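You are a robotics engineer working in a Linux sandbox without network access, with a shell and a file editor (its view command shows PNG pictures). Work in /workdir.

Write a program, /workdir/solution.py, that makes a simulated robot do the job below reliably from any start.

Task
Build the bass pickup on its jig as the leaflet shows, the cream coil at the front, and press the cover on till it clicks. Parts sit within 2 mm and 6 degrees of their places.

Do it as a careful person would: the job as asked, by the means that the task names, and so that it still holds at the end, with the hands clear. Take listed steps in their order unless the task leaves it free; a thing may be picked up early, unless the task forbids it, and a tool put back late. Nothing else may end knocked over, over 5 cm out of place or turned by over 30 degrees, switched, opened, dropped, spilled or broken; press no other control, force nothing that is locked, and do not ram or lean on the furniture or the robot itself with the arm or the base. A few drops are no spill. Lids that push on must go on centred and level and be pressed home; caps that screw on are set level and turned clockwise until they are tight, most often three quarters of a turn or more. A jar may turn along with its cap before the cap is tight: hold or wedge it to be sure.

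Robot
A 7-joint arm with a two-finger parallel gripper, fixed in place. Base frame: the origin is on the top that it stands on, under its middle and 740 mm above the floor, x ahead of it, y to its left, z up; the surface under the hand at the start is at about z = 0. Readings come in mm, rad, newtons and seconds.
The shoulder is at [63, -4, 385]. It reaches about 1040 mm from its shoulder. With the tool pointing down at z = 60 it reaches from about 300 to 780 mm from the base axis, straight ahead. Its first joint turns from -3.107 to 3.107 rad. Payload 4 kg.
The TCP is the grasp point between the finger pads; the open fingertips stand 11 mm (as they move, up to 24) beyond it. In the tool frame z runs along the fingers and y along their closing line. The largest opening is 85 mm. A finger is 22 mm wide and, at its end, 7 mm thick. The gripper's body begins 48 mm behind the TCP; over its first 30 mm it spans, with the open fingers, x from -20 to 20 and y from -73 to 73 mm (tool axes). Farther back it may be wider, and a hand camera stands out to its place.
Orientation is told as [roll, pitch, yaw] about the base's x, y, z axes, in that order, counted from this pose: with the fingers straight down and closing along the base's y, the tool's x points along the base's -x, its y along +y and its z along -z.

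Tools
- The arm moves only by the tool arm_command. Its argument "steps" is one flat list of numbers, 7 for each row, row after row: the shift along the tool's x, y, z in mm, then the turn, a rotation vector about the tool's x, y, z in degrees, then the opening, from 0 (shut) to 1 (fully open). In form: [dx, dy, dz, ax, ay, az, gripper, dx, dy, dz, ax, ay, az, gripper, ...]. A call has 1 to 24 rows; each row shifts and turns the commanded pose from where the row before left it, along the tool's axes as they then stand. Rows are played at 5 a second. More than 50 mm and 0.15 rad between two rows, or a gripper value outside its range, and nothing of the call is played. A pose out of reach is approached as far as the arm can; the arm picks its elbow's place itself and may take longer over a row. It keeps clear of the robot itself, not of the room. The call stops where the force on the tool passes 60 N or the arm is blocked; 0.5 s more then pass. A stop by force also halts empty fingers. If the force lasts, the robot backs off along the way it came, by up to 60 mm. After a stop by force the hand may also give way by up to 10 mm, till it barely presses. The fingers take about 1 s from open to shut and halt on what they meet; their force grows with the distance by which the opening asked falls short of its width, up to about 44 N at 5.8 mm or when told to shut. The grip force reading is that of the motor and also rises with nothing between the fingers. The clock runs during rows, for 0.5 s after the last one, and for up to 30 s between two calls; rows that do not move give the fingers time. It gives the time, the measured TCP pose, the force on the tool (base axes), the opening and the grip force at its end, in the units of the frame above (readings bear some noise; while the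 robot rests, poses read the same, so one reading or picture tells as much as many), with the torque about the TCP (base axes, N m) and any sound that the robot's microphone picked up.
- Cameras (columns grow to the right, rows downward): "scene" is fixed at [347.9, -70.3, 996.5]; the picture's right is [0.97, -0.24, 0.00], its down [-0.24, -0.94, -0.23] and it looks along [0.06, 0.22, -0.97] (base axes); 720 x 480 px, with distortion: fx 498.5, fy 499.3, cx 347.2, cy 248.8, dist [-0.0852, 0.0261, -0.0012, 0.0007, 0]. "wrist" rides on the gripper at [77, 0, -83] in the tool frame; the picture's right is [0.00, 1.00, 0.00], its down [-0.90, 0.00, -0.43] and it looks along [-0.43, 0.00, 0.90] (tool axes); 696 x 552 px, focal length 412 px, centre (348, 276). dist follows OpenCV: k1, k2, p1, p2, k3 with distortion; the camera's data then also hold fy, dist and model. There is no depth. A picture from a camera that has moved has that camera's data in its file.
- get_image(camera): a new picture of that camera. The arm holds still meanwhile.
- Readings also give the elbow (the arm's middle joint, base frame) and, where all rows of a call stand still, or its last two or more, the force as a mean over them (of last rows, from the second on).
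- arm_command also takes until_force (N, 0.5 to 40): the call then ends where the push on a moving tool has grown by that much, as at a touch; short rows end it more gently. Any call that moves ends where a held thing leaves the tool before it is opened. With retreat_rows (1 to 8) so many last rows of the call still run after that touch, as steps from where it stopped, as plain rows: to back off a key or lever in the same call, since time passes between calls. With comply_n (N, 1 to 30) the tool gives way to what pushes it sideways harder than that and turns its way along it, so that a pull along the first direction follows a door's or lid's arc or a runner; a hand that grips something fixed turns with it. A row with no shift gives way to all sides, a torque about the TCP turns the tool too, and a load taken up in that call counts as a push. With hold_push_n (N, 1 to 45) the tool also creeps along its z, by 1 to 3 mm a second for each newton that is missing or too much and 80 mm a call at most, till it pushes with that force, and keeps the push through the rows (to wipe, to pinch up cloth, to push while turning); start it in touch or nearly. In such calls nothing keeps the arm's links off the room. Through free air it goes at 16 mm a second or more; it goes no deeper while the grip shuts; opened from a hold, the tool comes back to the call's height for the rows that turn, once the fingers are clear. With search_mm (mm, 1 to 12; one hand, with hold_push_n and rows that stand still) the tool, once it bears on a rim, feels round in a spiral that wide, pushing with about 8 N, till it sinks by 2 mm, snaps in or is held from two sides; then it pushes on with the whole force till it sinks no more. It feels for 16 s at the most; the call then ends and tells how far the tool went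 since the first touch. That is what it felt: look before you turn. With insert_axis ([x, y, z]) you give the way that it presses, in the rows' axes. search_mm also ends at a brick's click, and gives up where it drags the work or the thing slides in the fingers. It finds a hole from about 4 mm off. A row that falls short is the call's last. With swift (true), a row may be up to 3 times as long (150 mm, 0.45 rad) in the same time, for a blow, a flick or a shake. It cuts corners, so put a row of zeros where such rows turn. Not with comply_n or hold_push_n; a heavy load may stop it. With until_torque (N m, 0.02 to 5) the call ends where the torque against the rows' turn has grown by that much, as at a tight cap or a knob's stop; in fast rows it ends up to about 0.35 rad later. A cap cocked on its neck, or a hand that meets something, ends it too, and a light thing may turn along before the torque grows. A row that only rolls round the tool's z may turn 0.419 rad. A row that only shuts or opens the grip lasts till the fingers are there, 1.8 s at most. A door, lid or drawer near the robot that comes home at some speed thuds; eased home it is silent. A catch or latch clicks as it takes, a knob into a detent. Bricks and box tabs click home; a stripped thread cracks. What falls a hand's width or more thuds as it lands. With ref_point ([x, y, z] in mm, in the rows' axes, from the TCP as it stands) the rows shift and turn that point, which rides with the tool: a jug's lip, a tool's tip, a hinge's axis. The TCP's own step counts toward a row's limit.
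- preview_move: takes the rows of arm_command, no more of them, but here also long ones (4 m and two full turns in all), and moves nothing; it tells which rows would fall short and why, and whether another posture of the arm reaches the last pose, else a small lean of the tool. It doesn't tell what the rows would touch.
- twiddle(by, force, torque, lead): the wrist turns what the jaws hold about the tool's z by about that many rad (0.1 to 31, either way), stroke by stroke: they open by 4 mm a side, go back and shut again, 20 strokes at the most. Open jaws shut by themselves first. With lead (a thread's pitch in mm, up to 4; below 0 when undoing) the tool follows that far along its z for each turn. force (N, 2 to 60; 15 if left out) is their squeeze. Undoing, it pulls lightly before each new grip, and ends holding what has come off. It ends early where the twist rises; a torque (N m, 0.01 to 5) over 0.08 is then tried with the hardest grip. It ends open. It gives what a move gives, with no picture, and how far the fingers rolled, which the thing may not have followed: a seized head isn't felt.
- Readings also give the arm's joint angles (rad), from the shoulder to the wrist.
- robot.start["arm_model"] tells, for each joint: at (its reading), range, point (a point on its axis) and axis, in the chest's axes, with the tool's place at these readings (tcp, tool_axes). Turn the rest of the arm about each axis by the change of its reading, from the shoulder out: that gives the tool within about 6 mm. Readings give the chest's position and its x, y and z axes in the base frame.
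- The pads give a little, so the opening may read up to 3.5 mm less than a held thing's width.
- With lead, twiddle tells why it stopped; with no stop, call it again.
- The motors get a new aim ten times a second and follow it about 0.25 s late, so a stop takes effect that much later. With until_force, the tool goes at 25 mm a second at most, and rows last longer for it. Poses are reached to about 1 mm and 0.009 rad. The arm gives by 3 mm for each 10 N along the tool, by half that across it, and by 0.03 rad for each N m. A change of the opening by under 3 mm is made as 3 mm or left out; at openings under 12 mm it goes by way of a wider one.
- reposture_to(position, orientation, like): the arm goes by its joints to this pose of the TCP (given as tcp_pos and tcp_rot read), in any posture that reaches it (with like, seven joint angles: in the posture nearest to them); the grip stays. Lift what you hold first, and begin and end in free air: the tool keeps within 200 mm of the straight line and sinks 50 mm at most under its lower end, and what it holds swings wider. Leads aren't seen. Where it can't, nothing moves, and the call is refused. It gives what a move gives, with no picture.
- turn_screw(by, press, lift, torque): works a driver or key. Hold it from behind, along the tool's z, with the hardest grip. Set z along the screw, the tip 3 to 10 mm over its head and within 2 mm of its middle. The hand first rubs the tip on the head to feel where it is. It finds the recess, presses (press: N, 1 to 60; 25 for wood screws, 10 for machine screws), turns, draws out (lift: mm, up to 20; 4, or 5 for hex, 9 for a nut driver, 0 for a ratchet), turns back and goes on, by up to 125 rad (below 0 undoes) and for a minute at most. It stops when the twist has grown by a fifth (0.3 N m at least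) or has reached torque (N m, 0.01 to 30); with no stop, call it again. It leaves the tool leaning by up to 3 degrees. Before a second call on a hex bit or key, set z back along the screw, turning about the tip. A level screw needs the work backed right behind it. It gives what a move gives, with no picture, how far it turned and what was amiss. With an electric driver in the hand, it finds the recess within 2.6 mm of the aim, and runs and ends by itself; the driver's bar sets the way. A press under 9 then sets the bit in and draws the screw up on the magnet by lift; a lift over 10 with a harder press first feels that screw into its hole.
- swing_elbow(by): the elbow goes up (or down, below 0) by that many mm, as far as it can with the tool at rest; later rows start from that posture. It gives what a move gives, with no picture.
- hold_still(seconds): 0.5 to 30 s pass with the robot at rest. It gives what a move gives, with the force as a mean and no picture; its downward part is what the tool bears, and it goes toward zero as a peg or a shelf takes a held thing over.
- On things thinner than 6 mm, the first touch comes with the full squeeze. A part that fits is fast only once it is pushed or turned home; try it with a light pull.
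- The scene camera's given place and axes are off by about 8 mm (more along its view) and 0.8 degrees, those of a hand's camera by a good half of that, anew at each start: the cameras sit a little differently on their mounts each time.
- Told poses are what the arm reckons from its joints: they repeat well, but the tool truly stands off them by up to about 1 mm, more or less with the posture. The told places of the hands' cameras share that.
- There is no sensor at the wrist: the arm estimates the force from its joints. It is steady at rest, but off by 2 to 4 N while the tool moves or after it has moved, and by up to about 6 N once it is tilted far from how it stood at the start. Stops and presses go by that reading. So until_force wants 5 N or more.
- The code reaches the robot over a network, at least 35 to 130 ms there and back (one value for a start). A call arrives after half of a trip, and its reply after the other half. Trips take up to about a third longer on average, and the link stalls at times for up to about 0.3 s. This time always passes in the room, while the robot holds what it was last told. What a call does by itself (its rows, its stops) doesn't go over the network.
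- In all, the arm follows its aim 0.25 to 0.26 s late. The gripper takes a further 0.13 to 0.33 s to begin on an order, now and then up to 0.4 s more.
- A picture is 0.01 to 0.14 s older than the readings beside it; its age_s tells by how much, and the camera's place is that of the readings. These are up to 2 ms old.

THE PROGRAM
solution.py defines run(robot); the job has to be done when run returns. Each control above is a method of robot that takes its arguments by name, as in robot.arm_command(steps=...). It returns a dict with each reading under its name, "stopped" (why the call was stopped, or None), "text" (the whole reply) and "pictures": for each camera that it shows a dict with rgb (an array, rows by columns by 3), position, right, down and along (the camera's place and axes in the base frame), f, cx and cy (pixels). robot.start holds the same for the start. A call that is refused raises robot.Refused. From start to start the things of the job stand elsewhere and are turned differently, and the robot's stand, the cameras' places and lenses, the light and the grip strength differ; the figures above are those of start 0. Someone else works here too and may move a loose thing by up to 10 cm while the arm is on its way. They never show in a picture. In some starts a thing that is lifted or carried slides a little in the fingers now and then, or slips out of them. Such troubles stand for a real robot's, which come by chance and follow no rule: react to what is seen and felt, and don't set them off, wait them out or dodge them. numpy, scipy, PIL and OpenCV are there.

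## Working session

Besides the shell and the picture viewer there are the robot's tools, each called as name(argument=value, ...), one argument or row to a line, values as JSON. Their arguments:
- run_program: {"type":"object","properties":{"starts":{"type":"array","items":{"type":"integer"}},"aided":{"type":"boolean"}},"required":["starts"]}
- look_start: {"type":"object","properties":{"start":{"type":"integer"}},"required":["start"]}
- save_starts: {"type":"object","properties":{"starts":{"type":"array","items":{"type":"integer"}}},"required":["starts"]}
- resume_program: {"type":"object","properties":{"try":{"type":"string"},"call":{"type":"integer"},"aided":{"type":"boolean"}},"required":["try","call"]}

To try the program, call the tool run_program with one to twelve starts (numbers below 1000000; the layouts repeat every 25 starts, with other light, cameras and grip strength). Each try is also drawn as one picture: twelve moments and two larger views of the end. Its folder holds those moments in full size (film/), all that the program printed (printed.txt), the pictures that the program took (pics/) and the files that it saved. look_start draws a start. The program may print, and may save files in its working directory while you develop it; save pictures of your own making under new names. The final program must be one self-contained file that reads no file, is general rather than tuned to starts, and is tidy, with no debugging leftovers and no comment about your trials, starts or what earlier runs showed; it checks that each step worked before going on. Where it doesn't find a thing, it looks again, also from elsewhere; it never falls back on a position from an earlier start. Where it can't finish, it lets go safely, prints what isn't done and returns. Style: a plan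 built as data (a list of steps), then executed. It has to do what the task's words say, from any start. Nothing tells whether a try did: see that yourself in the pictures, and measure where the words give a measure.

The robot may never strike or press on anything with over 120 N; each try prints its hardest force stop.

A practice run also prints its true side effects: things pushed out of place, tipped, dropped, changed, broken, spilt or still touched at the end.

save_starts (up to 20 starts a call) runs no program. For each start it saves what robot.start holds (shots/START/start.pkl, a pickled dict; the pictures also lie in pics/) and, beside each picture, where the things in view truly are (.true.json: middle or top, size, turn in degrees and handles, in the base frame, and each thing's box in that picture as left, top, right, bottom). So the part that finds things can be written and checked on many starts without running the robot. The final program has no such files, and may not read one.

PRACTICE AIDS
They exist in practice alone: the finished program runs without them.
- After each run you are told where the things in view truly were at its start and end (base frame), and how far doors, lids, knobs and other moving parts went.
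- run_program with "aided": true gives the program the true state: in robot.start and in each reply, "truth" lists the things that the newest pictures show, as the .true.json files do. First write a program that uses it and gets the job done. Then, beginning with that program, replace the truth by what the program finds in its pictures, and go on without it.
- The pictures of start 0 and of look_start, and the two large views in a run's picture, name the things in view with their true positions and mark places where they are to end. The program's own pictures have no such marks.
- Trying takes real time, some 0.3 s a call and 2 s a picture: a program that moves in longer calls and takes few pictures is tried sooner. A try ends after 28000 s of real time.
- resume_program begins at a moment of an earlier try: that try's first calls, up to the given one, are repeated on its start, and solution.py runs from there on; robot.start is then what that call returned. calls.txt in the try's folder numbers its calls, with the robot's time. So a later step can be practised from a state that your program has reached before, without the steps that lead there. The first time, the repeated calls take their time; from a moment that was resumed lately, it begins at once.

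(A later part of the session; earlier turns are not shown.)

View /workdir/runs/051_start214/film.png

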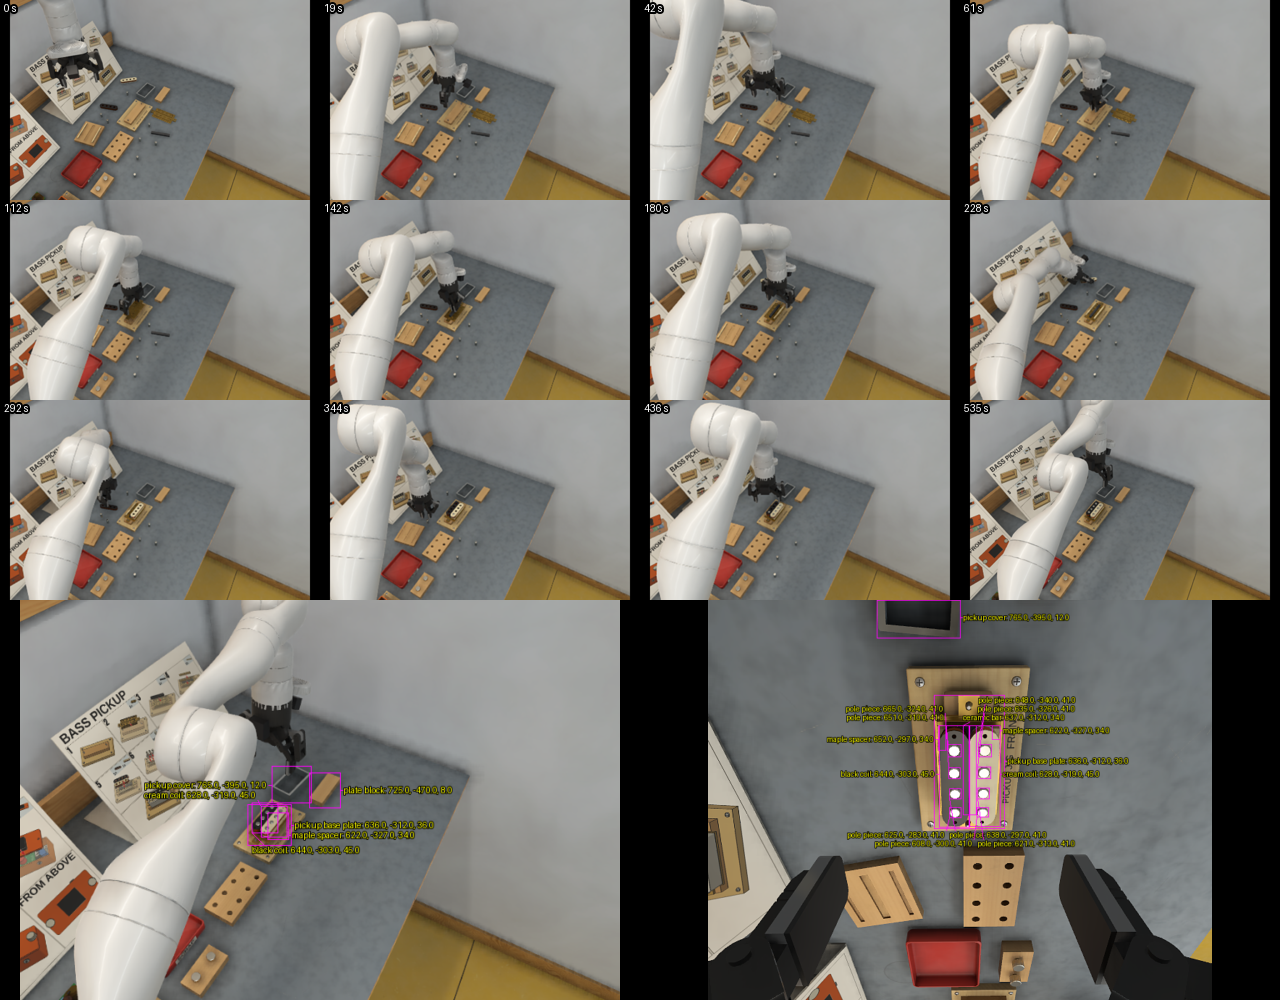

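```bash
cd /workdir; sed -n 205,232p runs/051_start214/calls.txt | tr '\n' ';'; ls runs/051_start214/pics | grep png | tail -8; python - <<'E'
import cv2,glob,numpy as np
f=sorted(glob.glob('/workdir/runs/051_start214/pics/*wrist.png'))[-6:]
ims=[cv2.resize(cv2.imread(x),None,fx=.7,fy=.7) for x in f]
cv2.imwrite('/workdir/tmp/a.png',np.vstack([np.hstack(ims[:3]),np.hstack(ims[3:])]))
E
cat dev/arm.py dev/bench.py
```

```text
205 436.0 s arm_command;206 438.8 s arm_command;207 438.9 s get_image;208 443.0 s arm_command;209 443.0 s get_image;210 446.0 s arm_command;211 448.2 s arm_command;212 449.8 s arm_command;213 452.0 s arm_command;214 454.2 s arm_command;215 454.3 s get_image;216 455.6 s arm_command;217 457.6 s arm_command;218 461.6 s arm_command;219 464.4 s arm_command;220 464.6 s get_image;221 468.4 s arm_command;222 468.5 s get_image;223 471.6 s arm_command;224 473.8 s arm_command;225 475.4 s arm_command;226 477.6 s arm_command;227 480.0 s arm_command;228 480.1 s get_image;229 481.3 s arm_command;230 483.3 s arm_command;231 487.5 s arm_command;232 490.3 s arm_command;246_wrist.png
252_wrist.png
258_wrist.png
260_wrist.png
266_wrist.png
272_wrist.png
274_wrist.png
280_wrist.png


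# ---------------------------------------------------------------- moving the arm

class Setback(Exception):
    """A move or a check went wrong; the step starts over, after a look round the place if one is given."""

    def __init__(self, reason, place=None):
        super().__init__(reason)
        self.place = place


def rows_along(curve, step=42.0):
    """Cuts a curve of poses, given for 0 to 1, into rows that the arm accepts."""
    count = 1
    while True:
        poses = [curve(k / count) for k in range(count + 1)]
        moves = [a.inv() @ b for a, b in zip(poses, poses[1:])]
        excess = max(max(np.linalg.norm(move.pos) / step, np.linalg.norm(rotvec(move.rot)) / 0.14) for move in moves)
        if excess <= 1.0001:
            return poses[1:]
        count = math.ceil(count * excess)


def line(start, goal, step=42.0):
    change = np.r_[goal.pos - start.pos, rotvec(goal.rot @ start.rot.T)]
    return rows_along(lambda share: start.nudged(change * share), step)


def through(poses, step):
    return [pose for start, goal in zip(poses, poses[1:]) for pose in line(start, goal, step)]


def sweep(start, goal, last_joint, bow):
    """A path that never winds the wrist past its end: straight for bow 0, round the first joint for bow 1."""
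    first, last = polar(start), polar(goal)
    first[5] = last_joint - math.pi + wrap(first[5] - last_joint + math.pi)
    last[0] = first[0] + wrap(last[0] - first[0])

    def curve(share):
        values = first + (last - first) * share
        pos = bow * from_polar(*values).pos + (1 - bow) * (start.pos + (goal.pos - start.pos) * share)
        return from_polar(*polar(Pose(pos, DOWN))[:3], *values[3:])
    return rows_along(curve)


class Arm:
    def __init__(self, robot):
        self.robot = robot
        self.opening = FULL_OPENING
        self.clicked = False
        self.read(robot.start)
        self.aim, self.lately = self.pose, self.pose.pos
        self.mount = self.pose.inv() @ camera_of(robot.start["pictures"]["wrist"])

    def read(self, reply):
        self.reply = reply
        self.pose = Pose(reply["tcp_pos"], Rotation.from_euler("xyz", reply["tcp_rot"]).as_matrix() @ DOWN)
        self.width = reply["gripper_width"]
        self.force = np.array(reply["force"])
        self.joints = np.array(reply["joint angles"])
        self.clicked |= any(sound in str(reply.get("heard")) for sound in ("snap", "click"))

    def play(self, path, **options):
        """Sends a path as rows, and tells whether the arm got to its end. A number in it sets the opening.

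        `lately` keeps the place a few rows back, since a loss is noticed only that much later.
        """
        for first in range(0, len(path), 24):
            steps, trail = [], [self.aim.pos]
            for item in path[first:first + 24]:
                pose = item if isinstance(item, Pose) else self.aim
                self.opening = self.opening if pose is item else min(item, FULL_OPENING)
                move = self.aim.inv() @ pose
                steps += [*move.pos, *np.degrees(rotvec(move.rot)), self.opening / FULL_OPENING]
                self.aim = pose
                trail.append(pose.pos)
            self.read(self.robot.arm_command(steps=[float(value) for value in steps], **options))
            self.lately = trail[max(0, np.linalg.norm(np.array(trail) - self.pose.pos, axis=1).argmin() - 3)]
            if self.reply["stopped"] or np.linalg.norm(self.pose.pos - self.aim.pos) > 25:
                trace('   short', self.reply['stopped'], self.pose.pos - self.aim.pos, self.joints) if not options else None  #dbg
                turned = np.abs(np.reshape(steps, (-1, 7))[:, 3:6]).max() > 0.5
                self.aim = Pose(self.pose.pos, self.pose.rot if turned else self.aim.rot)
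                self.opening = min(self.width, FULL_OPENING) if self.opening else 0.0
                return False
        return True

    def move(self, path):
        if not self.play(path):
            raise Setback("the arm was stopped on its way")

    def glide(self, path):
        """Moves through free air, and draws the aim toward where the arm has come to rest."""
        self.move(path + path[-1:])
        shift, twist = self.pose.pos - self.aim.pos, rotvec(self.pose.rot @ self.aim.rot.T)
        self.aim = self.aim.nudged(np.r_[0.7 * shift, 0.5 * twist])

    def feel(self, path, force):
        """Follows a straight path till the tool touches something."""
        start, way = self.aim, unit(path[-1].pos - self.aim.pos)
        if not self.play(path, until_force=force):
            self.aim = start.shifted(way * ((self.pose.pos - start.pos) @ way))

    def relaxed(self):
        """The aim at which the tool stays where it is and presses on nothing."""
        return Pose(self.pose.pos, self.aim.rot)

    def raise_elbow(self):
        """Brings the elbow back up where it has drifted sideways."""
        upright = posture(self.pose)
        sag = 0 if upright is None else SHOULDER_HEIGHT + UPPER_ARM * math.cos(upright[1]) - self.reply["elbow"][2]
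        if sag > 25:
            self.read(self.robot.swing_elbow(by=float(sag)))
            self.aim = self.pose

    def unflip(self):
        """Brings a wrist that has flipped over back to its usual posture; for free air only."""
        self.read(self.robot.reposture_to(position=self.reply["tcp_pos"], orientation=self.reply["tcp_rot"],
                                          like=posture(self.pose).tolist()))
        self.aim = self.pose

    def look(self):
        reply = self.robot.get_image(camera="wrist")
        LOG.append(dict(cam='wrist', jpg=None, pic={k: v for k, v in reply['pictures']['wrist'].items()}, reply={k: v for k, v in self.reply.items() if k != 'pictures'}, truth=reply.get('truth'), mount=(self.mount.pos, self.mount.rot)))  #dbg
        trace('  pic', len(LOG) - 1, 't', self.reply['time'])  #dbg
        return View(reply["pictures"]["wrist"], self.pose, self.mount, self.width)


# ---------------------------------------------------------------- the bench

LEAFLET_TOP, LEAFLET_SLOPE, LEAFLET_HALF, LEAFLET_DEPTH = 270.0, rad(55), 210.0, 90.0
STATION_LEFT, STATION_RIGHT, NEIGHBOUR_LEAFLET = -300.0, 400.0, 172.0
OVER_ALL, OVERHANG = 305.0, 31.0
GAZE = np.array([-math.sin(rad(18)), 0.0, math.cos(rad(18))])


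class Bench:
    """What is known of the room: the jig (y points away from its front), the leaflet behind it, and the things."""

    def __init__(self):
        self.jig = None
        self.leaflet = None
        self.leaflet_half = np.inf
        self.hue = None
        self.fixed = []
        self.loose = []
        self.built = []

    @property
    def things(self):
        return self.fixed + self.built + self.loose

    def besides(self, thing):
        return [other for other in self.things if other is not thing]

    def on_work(self, thing):
        return (np.abs(self.jig.inv()(thing.pose.pos) - (0, 0, 50)) < (70, 35, 28)).all()

    def way_out(self, thing):
        """The shift that draws a thing out from under the plate, where that overhangs the jig's block."""
        u, v, z = self.jig.inv()(thing.pose(skin_of(thing.shape.boxes, 3.0))).T
        under = v[(np.abs(u) < 52) & (np.abs(v) < OVERHANG) & (z < JIG_TOP - 6)]
        if len(self.built) < 2 or not len(under):
            return np.zeros(3)
        return self.jig.rot @ (0, math.copysign(OVERHANG - np.abs(under).min(), under.mean()), 0.5)

    def on_station(self, points, margin=0.0):
        """Which points lie in this station's free room: before the sloping leaflets and short of the bench's end."""
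        points = np.atleast_2d(points)
        u, v, z = self.jig.inv()(points).T
        slope = np.where(z < LEAFLET_TOP, np.maximum(z, 0) / math.tan(LEAFLET_SLOPE), np.inf) - margin
        aside, behind, _ = self.leaflet.inv()(points).T
        beside = np.abs(aside) > self.leaflet_half + margin
        return (behind < slope + LEAFLET_DEPTH * beside) & (u < STATION_RIGHT - margin) \
            & ((u > STATION_LEFT + margin) | (v < NEIGHBOUR_LEAFLET + slope))

    def centre_leaflet(self, views):
        """Finds the leaflet's ends, as the stretch over which the pictures show its foot against the table."""
        aside = np.arange(-400.0, 400.0, 4.0)
        paper, table = (self.leaflet(np.outer(aside, (1, 0, 0)) + offset) for offset in ((0, 5, 7), (0, -8, 0)))
        votes = count = 0
        for view in views:
            contrast = np.subtract(*view.tints_at(np.array([paper, table]))) * (2, 2, 1)
            seen = view.shows(paper) & view.shows(table)
            votes, count = votes + seen * np.clip(np.linalg.norm(contrast, axis=1) - 0.15, -0.1, 0.1), count + seen
        stretch = ndimage.uniform_filter1d(votes / np.maximum(count, 1), round(LEAFLET_HALF / 2), mode="constant")
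        self.leaflet, self.leaflet_half = self.leaflet @ flat(aside[np.argmax(stretch)], 0), LEAFLET_HALF + 12
        sheet = Shape([np.zeros((0, 9))], [block(self.leaflet_half, 160, 0.5)])
        middle = self.leaflet @ Pose(rot=turn([LEAFLET_SLOPE, 0, 0])) @ flat(0, 162)
        self.fixed = [Thing(Kind("leaflet", sheet, None), middle)]

    def hits(self, points, margin, ignored=None):
        """The things that come within a margin of the points."""
        low = points[points[:, 2] < 70]
        return [thing for thing in self.besides(ignored)
                if len(low) and np.abs(low - thing.pose.pos).max(1).min() < 110
                and inside(thing.shape.boxes, thing.pose.inv()(low), margin).any()]

    def passes(self, tool, opening, floor):
        """Whether the arm reaches the pose with its hand above a floor and clear of the room."""
        if posture(tool) is None:
            return False
        hand = tool(hand_skin(round(opening)))
        points = np.vstack([hand, tool(corners_of(finger_boxes(opening)[[0, 4]]).reshape(-1, 3))])
        if self.leaflet is None:
            return points[:, 2].min() > LEAFLET_TOP and not inside(STAND_BOXES, points, 8).any()
        return hand[:, 2].min() > floor and self.on_station(points, 4).all() \
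            and not inside(STAND_BOXES, points, 6).any()

    def allows(self, tool, opening, floor=10.0):
        """The same for a pose to work at, where the last joint must also be well short of its end."""
        return winding(tool) < 2.3 and self.passes(tool, opening, floor)

    def viewpoint(self, target, distance, twist=-math.pi, lean=0.0):
        """A tool pose from which the wrist camera sees the target, as near as can be to this twist and outward lean."""
        options = [(abs(more_lean) + 0.25 * abs(more_twist) + 0.1 * farther, more_lean, more_twist, farther)
                   for more_lean in range(-48, 61, 12) for more_twist in range(-120, 121, 30)
                   for farther in (0, 40, 90)]
        for _, more_lean, more_twist, farther in sorted(options):
            rot = from_polar(azimuth(target), 1, 0, 0, -lean - rad(more_lean), twist + rad(more_twist)).rot
            tool = Pose(target - rot @ (CAMERA.pos + GAZE * (distance + farther)), rot)
            if tool.pos[2] > 85 and np.linalg.norm(tool.pos[:2] - AXIS) > 200 and self.allows(tool, FULL_OPENING, 70):
                return tool
        return None

    def route(self, start, goal, last_joint, opening, height):
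        """Rows from one pose to another: up, across with the TCP at a height or over it, and down."""
        for level in (height, height + 50, height + 120, max(height, OVER_ALL)):
            first, last = (pose.raised(max(0.0, level - pose.pos[2])) for pose in (start, goal))
            for bow in (0.0, 0.5, 1.0):
                rows = sweep(first, last, last_joint, bow)
                if all(self.passes(pose, opening, 56) for pose in rows):
                    return line(start, first) + rows + line(last, goal)
        return None
```

View /workdir/tmp/a.png

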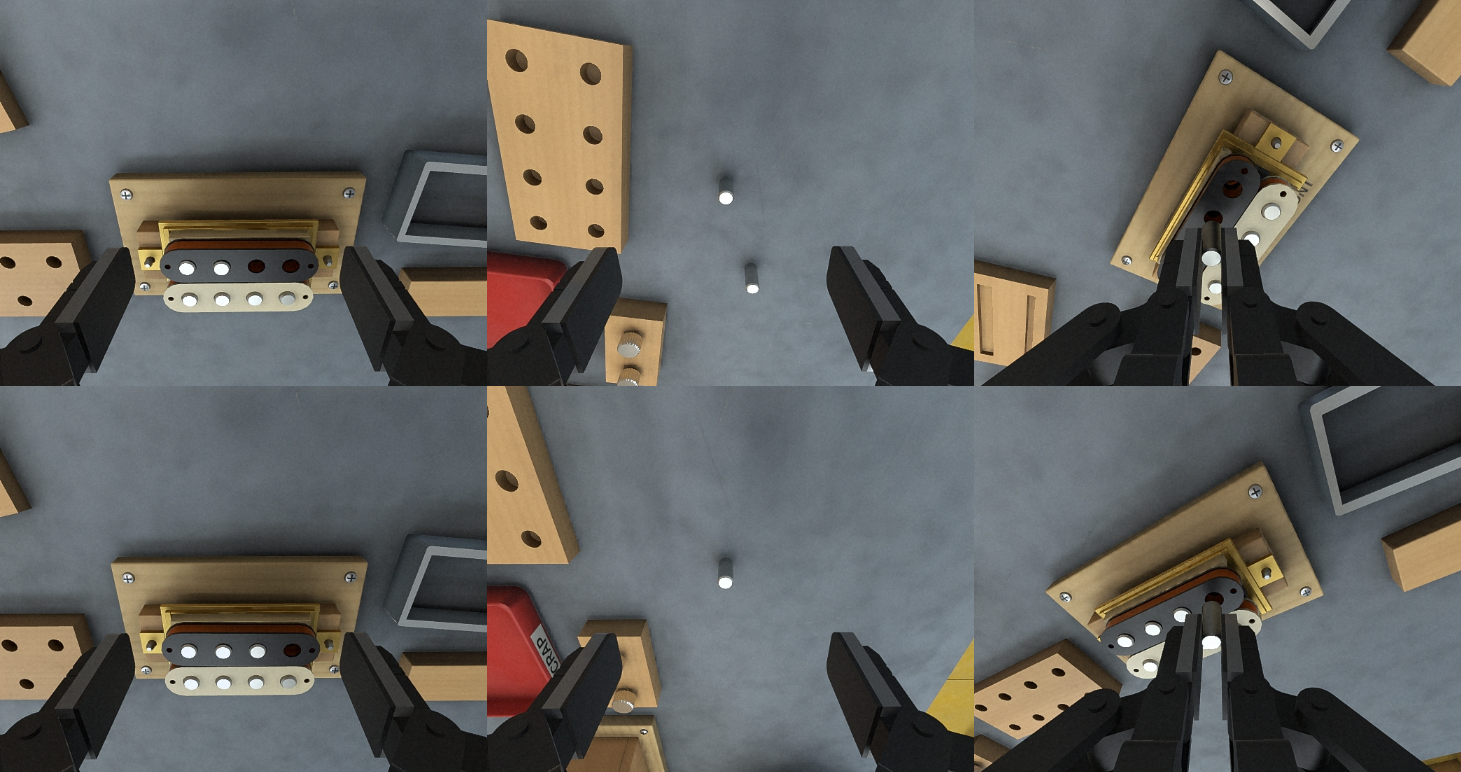

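```bash
cd /workdir; cat dev/kin.py; cat runs/051_start214/pics/280_wrist.json; cat > solution.py <<'E'
def run(robot):
    print({k: v for k, v in robot.start.items() if k in ('tcp_pos','tcp_rot','joint angles','gripper_width','elbow','stopped')})
E
```

```text
# ---------------------------------------------------------------- the arm's build

AXIS = np.array([60.0, 0.0])
SHOULDER_HEIGHT, UPPER_ARM, FOREARM, HAND = 385.0, 420.8, 314.4, 309.5
WRIST_SPAN = (256.0, 727.0)
WRIST_BENT = 0.22
FULL_OPENING, NARROW, EMPTY = 85.0, 12.5, 0.5
CAMERA = Pose((77.0, 0.0, -83.0), np.array([[0, 1, 0], [-0.9024, 0, -0.4309], [-0.4309, 0, 0.9024]]).T)


def block(hx, hy, top, foot=0.0, x=0.0, y=0.0):
    """A box as its low and high corner."""
    return (x - hx, y - hy, foot), (x + hx, y + hy, top)


def corners_of(boxes):
    return np.array([[(x, y, z) for x in box[:, 0] for y in box[:, 1] for z in box[:, 2]] for box in np.array(boxes)])


def skin_of(boxes, pitch):
    """Points on the faces of boxes, at most a pitch apart."""
    points = []
    for low, high in np.array(boxes, float):
        axes = [np.linspace(a, b, math.ceil(abs(b - a) / pitch) + 1) for a, b in zip(low, high)]
        grid = np.stack(np.meshgrid(*axes), -1)
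        points.append(grid[((grid == low) | (grid == high)).any(-1)])
    return np.vstack(points)


def inside(boxes, points, margin=0.0):
    return ((points > boxes[:, :1] - margin) & (points < boxes[:, 1:] + margin)).all(2).any(0)


def tip_reach(width):
    """How far the fingertips stand beyond the TCP at this opening."""
    return 24.0 - 57.2 + math.sqrt(57.2 ** 2 - (width / 2 - 6) ** 2)


def finger_boxes(width):
    half, tip = width / 2, tip_reach(width)
    return np.array([box for side in (1, -1) for box in (
        block(11, 3.5, tip, tip - 38, y=side * (half + 3.5)),
        block(7.5, 3.5, tip - 3, tip - 45, y=side * (half + 10.5)),
        block(20, 10, tip - 38, tip - 56, y=side * (half + 11)),
        block(20, 25, tip - 50, -75, y=side * (half + 26)))])


@functools.lru_cache(None)
def finger_skin(width, opening):
    """Points round the space that the ends of the fingers sweep as they shut from an opening to a width."""
    half, sweep, tip = width / 2, (opening - width) / 4, tip_reach(width)
    return skin_of([box for side in SIDES for box in (
        block(11, 3.5 + sweep, tip, tip - 38, y=side * (half + 3.5 + sweep)),
        block(7.5, 3, tip - 4, tip - 38, y=side * (opening / 2 + 10)))], 3.0)


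@functools.lru_cache(None)
def hand_skin(opening):
    """Points round the hand behind its fingers: linkage, body, wrist and camera."""
    return skin_of([block(20, 38 + 0.41 * opening, -25, -78), block(32, 40, -52, -78), block(42, 45, -78, -HAND),
                    block(20, 20, -66, -115, x=80), block(45, 48, -140, -185, x=40)], 16.0)


STAND_BOXES = np.array([block(101, 169, 104, 73, x=21, y=48), block(28, 28, 700, 104, x=-15, y=165),
                        block(48, 48, 400, 0, x=60)])


def azimuth(pos):
    return math.atan2(pos[1] - AXIS[1], pos[0] - AXIS[0])


def polar(pose):
    """A tool pose as azimuth, radius, height, lean (two numbers) and twist about the first joint."""
    bearing = azimuth(pose.pos)
    local = turn_z(-bearing) @ pose.rot @ DOWN
    lean = unit(np.cross(UP, local[:, 2])) * math.acos(min(1.0, local[2, 2]))
    twist = Pose(rot=turn(-lean) @ local).yaw % (2 * math.pi) - 2 * math.pi
    return np.array([bearing, np.linalg.norm(pose.pos[:2] - AXIS), pose.pos[2], lean[0], lean[1], twist])


def winding(tool):
    """How far the last joint stands from the middle of its range at this tool pose."""
    return abs(polar(tool)[5] + math.pi)


def from_polar(bearing, radius, z, lean_x, lean_y, twist):
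    return Pose((AXIS[0] + radius * math.cos(bearing), AXIS[1] + radius * math.sin(bearing), z),
                turn_z(bearing) @ turn([lean_x, lean_y, 0]) @ turn_z(twist) @ DOWN)


def posture(pose):
    """The joint angles, elbow up, for a tool pose; None out of reach, at a joint's end or near a wrist flip."""
    wrist = pose((0, 0, -HAND))
    out, up = np.linalg.norm(wrist[:2] - AXIS), wrist[2] - SHOULDER_HEIGHT
    span = math.hypot(out, up)
    if not WRIST_SPAN[0] < span < WRIST_SPAN[1] or out < 150:
        return None
    elbow = math.acos((span ** 2 - UPPER_ARM ** 2 - FOREARM ** 2) / (2 * UPPER_ARM * FOREARM))
    shoulder = math.atan2(out, up) - math.acos((UPPER_ARM ** 2 + span ** 2 - FOREARM ** 2) / (2 * UPPER_ARM * span))
    hand = turn([0, -shoulder - elbow, 0]) @ turn_z(-azimuth(wrist)) @ pose.rot
    if hand[0, 2] < WRIST_BENT or hand[2, 2] < math.cos(1.95):
        return None
    swivel = math.atan2(hand[1, 2], hand[0, 2])
    hand = turn_z(-swivel) @ hand
    roll = wrap(math.pi - math.atan2(hand[1, 0], hand[1, 1]))
    return np.array([azimuth(wrist), shoulder, 0.0, elbow, -swivel, math.acos(hand[2, 2]), roll])
{"position": [752.5, -299.3, 167.5], "right": [0.2621, -0.965, -0.0048], "down": [-0.805, -0.2214, 0.5504], "along": [-0.5323, -0.1404, -0.8349], "f": 412.1, "cx": 348.0, "cy": 276.0, "age_s": 0.043}
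```

resume_program(
  try="051_start214",
  call=246,
)

```text
start 214: the program ran to its end; ended at 518 s after 0 calls; force stops 0; side effects: none; picture: runs/052_start214/film.png
truly, at the start (base frame, mm): pickup base plate middle [601.0, -437.0, 10.0], turned 47.0 degrees; ceramic bar middle [506.0, -393.0, 5.0], turned -117.0 degrees; maple spacer middle [567.0, -128.0, 14.0], turned -33.0 degrees; cream coil middle [876.0, -329.0, 6.0], turned 87.0 degrees; maple spacer middle [604.0, -71.0, 14.0], turned -33.0 degrees; black coil middle [717.0, -200.0, 6.0], turned -117.0 degrees; pole piece middle [461.0, -360.0, 12.0], turned 78.0 degrees; pole piece middle [417.0, -272.0, 12.0], turned -107.0 degrees; pole piece middle [497.0, -300.0, 12.0], turned 104.0 degrees; pole piece middle [349.0, -246.0, 12.0], turned 149.0 degrees; pole piece middle [775.0, -303.0, 12.0], turned -99.0 degrees; pole piece middle [627.0, -184.0, 12.0], turned -27.0 degrees; pole piece middle [670.0, -161.0, 12.0], turned -91.0 degrees; pole piece middle [559.0, -358.0, 12.0], turned -79.0 degrees; pickup cover middle [765.0, -395.0, 12.0], turned -50.0 degrees; pole block middle [491.0, -208.0, 8.0], turned -45.0 degrees
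truly, at the end (base frame, mm): pickup base plate middle [636.0, -312.0, 36.0], turned 135.0 degrees; ceramic bar middle [637.0, -312.0, 34.0], turned -45.0 degrees; maple spacer middle [622.0, -327.0, 34.0], turned -45.0 degrees; cream coil middle [628.0, -319.0, 45.0], turned 135.0 degrees; maple spacer middle [652.0, -297.0, 34.0], turned -45.0 degrees; black coil middle [644.0, -303.0, 45.0], turned 135.0 degrees; pole piece middle [638.0, -297.0, 41.0], turned 102.0 degrees; pole piece middle [651.0, -310.0, 41.0], turned -80.0 degrees; pole piece middle [635.0, -326.0, 41.0], turned 159.0 degrees; pole piece middle [665.0, -324.0, 41.0], turned 146.0 degrees; pole piece middle [648.0, -340.0, 41.0], turned -99.0 degrees; pole piece middle [621.0, -313.0, 41.0], turned -30.0 degrees; pole piece middle [625.0, -283.0, 41.0], turned -97.0 degrees; pole piece middle [608.0, -300.0, 41.0], turned -43.0 degrees; pickup cover middle [765.0, -395.0, 12.0], turned -50.0 degrees; plate block middle [725.0, -470.0, 8.0], turned -45.0 degrees
{'stopped': None, 'tcp_pos': [668.9, -328.1, 128.3], 'tcp_rot': [0.0, -0.131, 2.351], 'gripper_width': 84.8, 'joint angles': [-0.518, 1.424, -0.079, 0.187, 0.04, 1.658, -0.286], 'elbow': [419.0, -210.9, 447.1]}
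```

```bash
cd /workdir; python - <<'E'
import re
L=[l.split() for l in open('runs/051_start222/calls.txt')]
print(''.join('.' if l[3]=='arm_command' else 'I' if l[3]=='get_image' else l[3][0].upper() for l in L if len(l)>3))
print([(l[0],l[1]) for l in L[::25]])
E
ls runs/051_start222/pics | grep png | wc -l; ls runs/051_start222/pics | grep png | tr '\n' ' ' | sed 's/_wrist.png//g' | cut -c1-900
```

```text
I.I.I.I.I.I.I.I.I.I.I.I.I.I.I.I.I.I.I.I.I.....I.....I....I.I.....I....I.I.......I.I.I.I.I.....I....I.I.....I....I.I....I....I.I.I.I.I....I....I.I.I.I.I.....I....I.I.....I....I.I.....I....I.I.....I....I.I.....I....I.I.....I....I.I.....I....I.I.....I....I.I....I....I..I.I.I.I.SI.....I.....I.....I....I.I.I.I.I.I.I.I.I.I.SI.I.I..I.I.I.I.I.I.I.I.I.I.I.I..I.I.I.I.I.I.I.I.I.I.I.I..I.I.I.I.I.I.I.I.I.SI.I.I..I.I.I.I.I.I.I.I.I.I.I.I..I.I.I.I.I.I.I.I.I.I.I.I..I.I.I.I.I.I.I.I.I.SI.I.I..I.I.I.I.I.I.I.I.I.I.I.I..I.I.I.I.I.I.I.I.I.I.I.I..I.I.I.I.I.I.I.I.I.SI.I.I..I.I.I.I.I.I.I.I.I.I.I.I..I.I.I.I.I.I.I.I.I.I.I.I..I.I.I.I.I.I.I.I.I.SI.I.I..I.I.I.I.I.I.I.I.I.I.I.I..
[('1', '0.1'), ('26', '40.9'), ('51', '108.5'), ('76', '163.6'), ('101', '223.4'), ('126', '276.6'), ('151', '326.6'), ('176', '380.9'), ('201', '427.7'), ('226', '478.4'), ('251', '526.9'), ('276', '582.5'), ('301', '641.5'), ('326', '687.6'), ('351', '736.8'), ('376', '784.5'), ('401', '813.1'), ('426', '857.9'), ('451', '902.5'), ('476', '948.2'), ('501', '994.5'), ('526', '1043.3'), ('551', '1086.6'), ('576', '1131.3'), ('601', '1175.6'), ('626', '1222.3'), ('651', '1267.4')]
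256
000_scene.png 000 001_scene.png 004 006 009 011 014 016 019 021 024 026 028 031 033 035 038 040 042 045 047 049 058 066 072 074 082 088 091 100 102 105 107 110 117 123 125 132 138 140 146 152 154 156 158 161 166 172 174 176 178 181 187 193 195 202 207 209 216 221 224 230 235 238 244 250 252 258 264 266 272 278 280 286 291 294 299 304 308 310 312 314 317 324 330 337 342 344 346 348 350 352 354 356 358 360 364 366 368 371 373 375 378 380 382 384 386 388 390 392 394 398 400 402 404 406 408 410 412 414 416 418 420 424 426 428 430 432 434 436 438 440 443 445 447 451 453 455 457 459 461 463 465 467 469 471 473 477 479 481 483 485 487 489 491 493 495 497 499 503 505 507 509 511 513 515 517 519 522 524 526 529 532 534 536 538 540 542 544 546 548 550 552 555 557 559 562 564 566 568 570 572 574 576 578 581 583 585 587 589 591 593 595 598 601 603 605 608 610 612 614 616 618 620 622 624 626 628 630 
```

View /workdir/runs/051_start222/film.png

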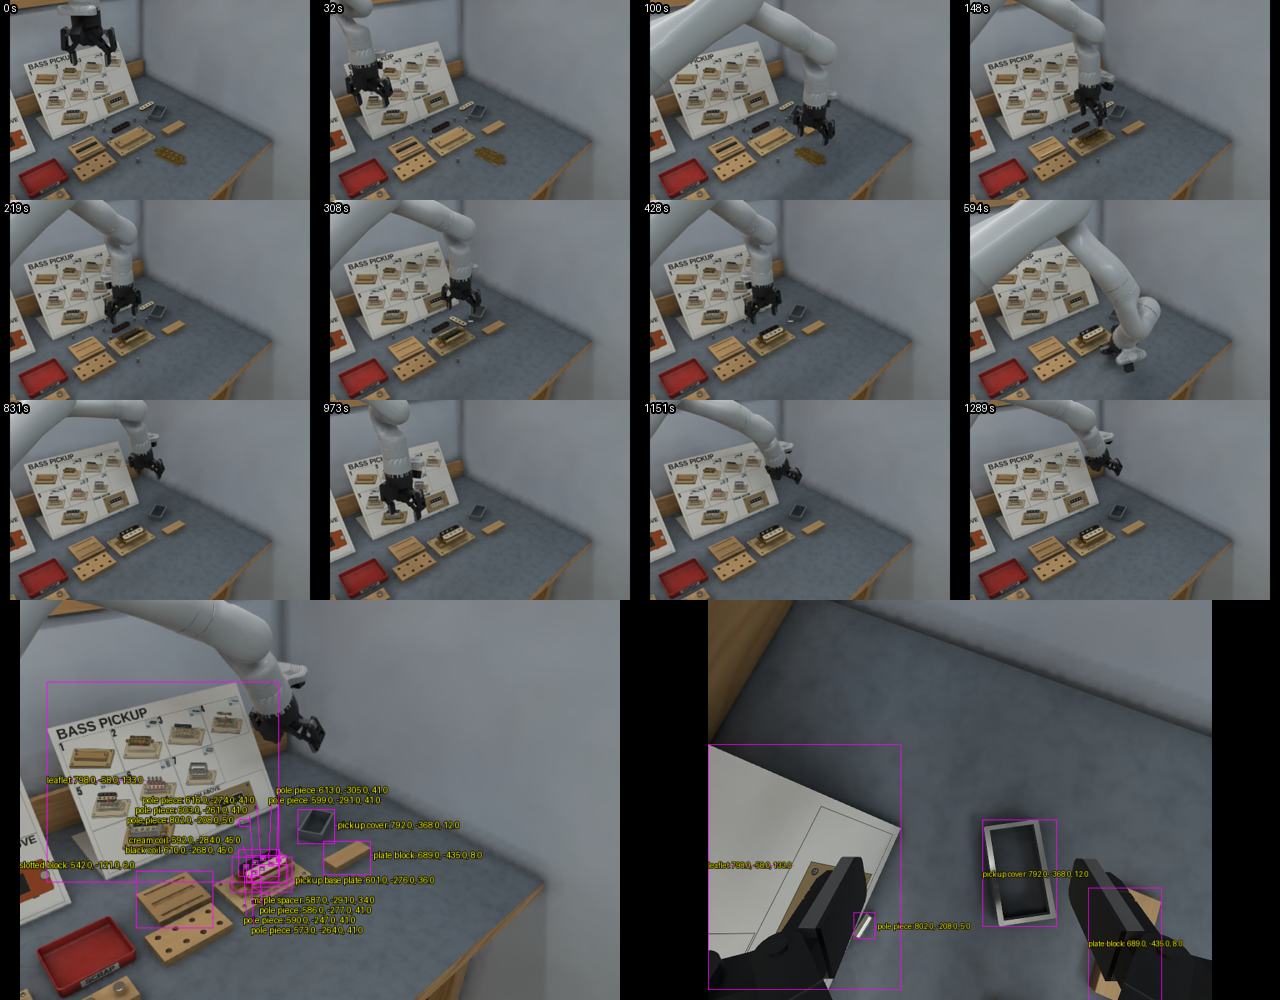

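```bash
cd /workdir; python - <<'E'
import cv2,glob,numpy as np
ns=[152,161,166,172,174,176,178,181,294,299,304,308,310,312,314,317,324,330,337,342]
ims=[]
for n in ns:
    im=cv2.resize(cv2.imread(f'/workdir/runs/051_start222/pics/{n:03d}_wrist.png'),None,fx=.45,fy=.45,interpolation=cv2.INTER_AREA); cv2.putText(im,str(n),(4,16),0,.6,(0,255,255),2); ims.append(im)
cv2.imwrite('/workdir/tmp/a.png',np.vstack([np.hstack(ims[i:i+5]) for i in range(0,20,5)]))
E
```

```text
(no output)
```

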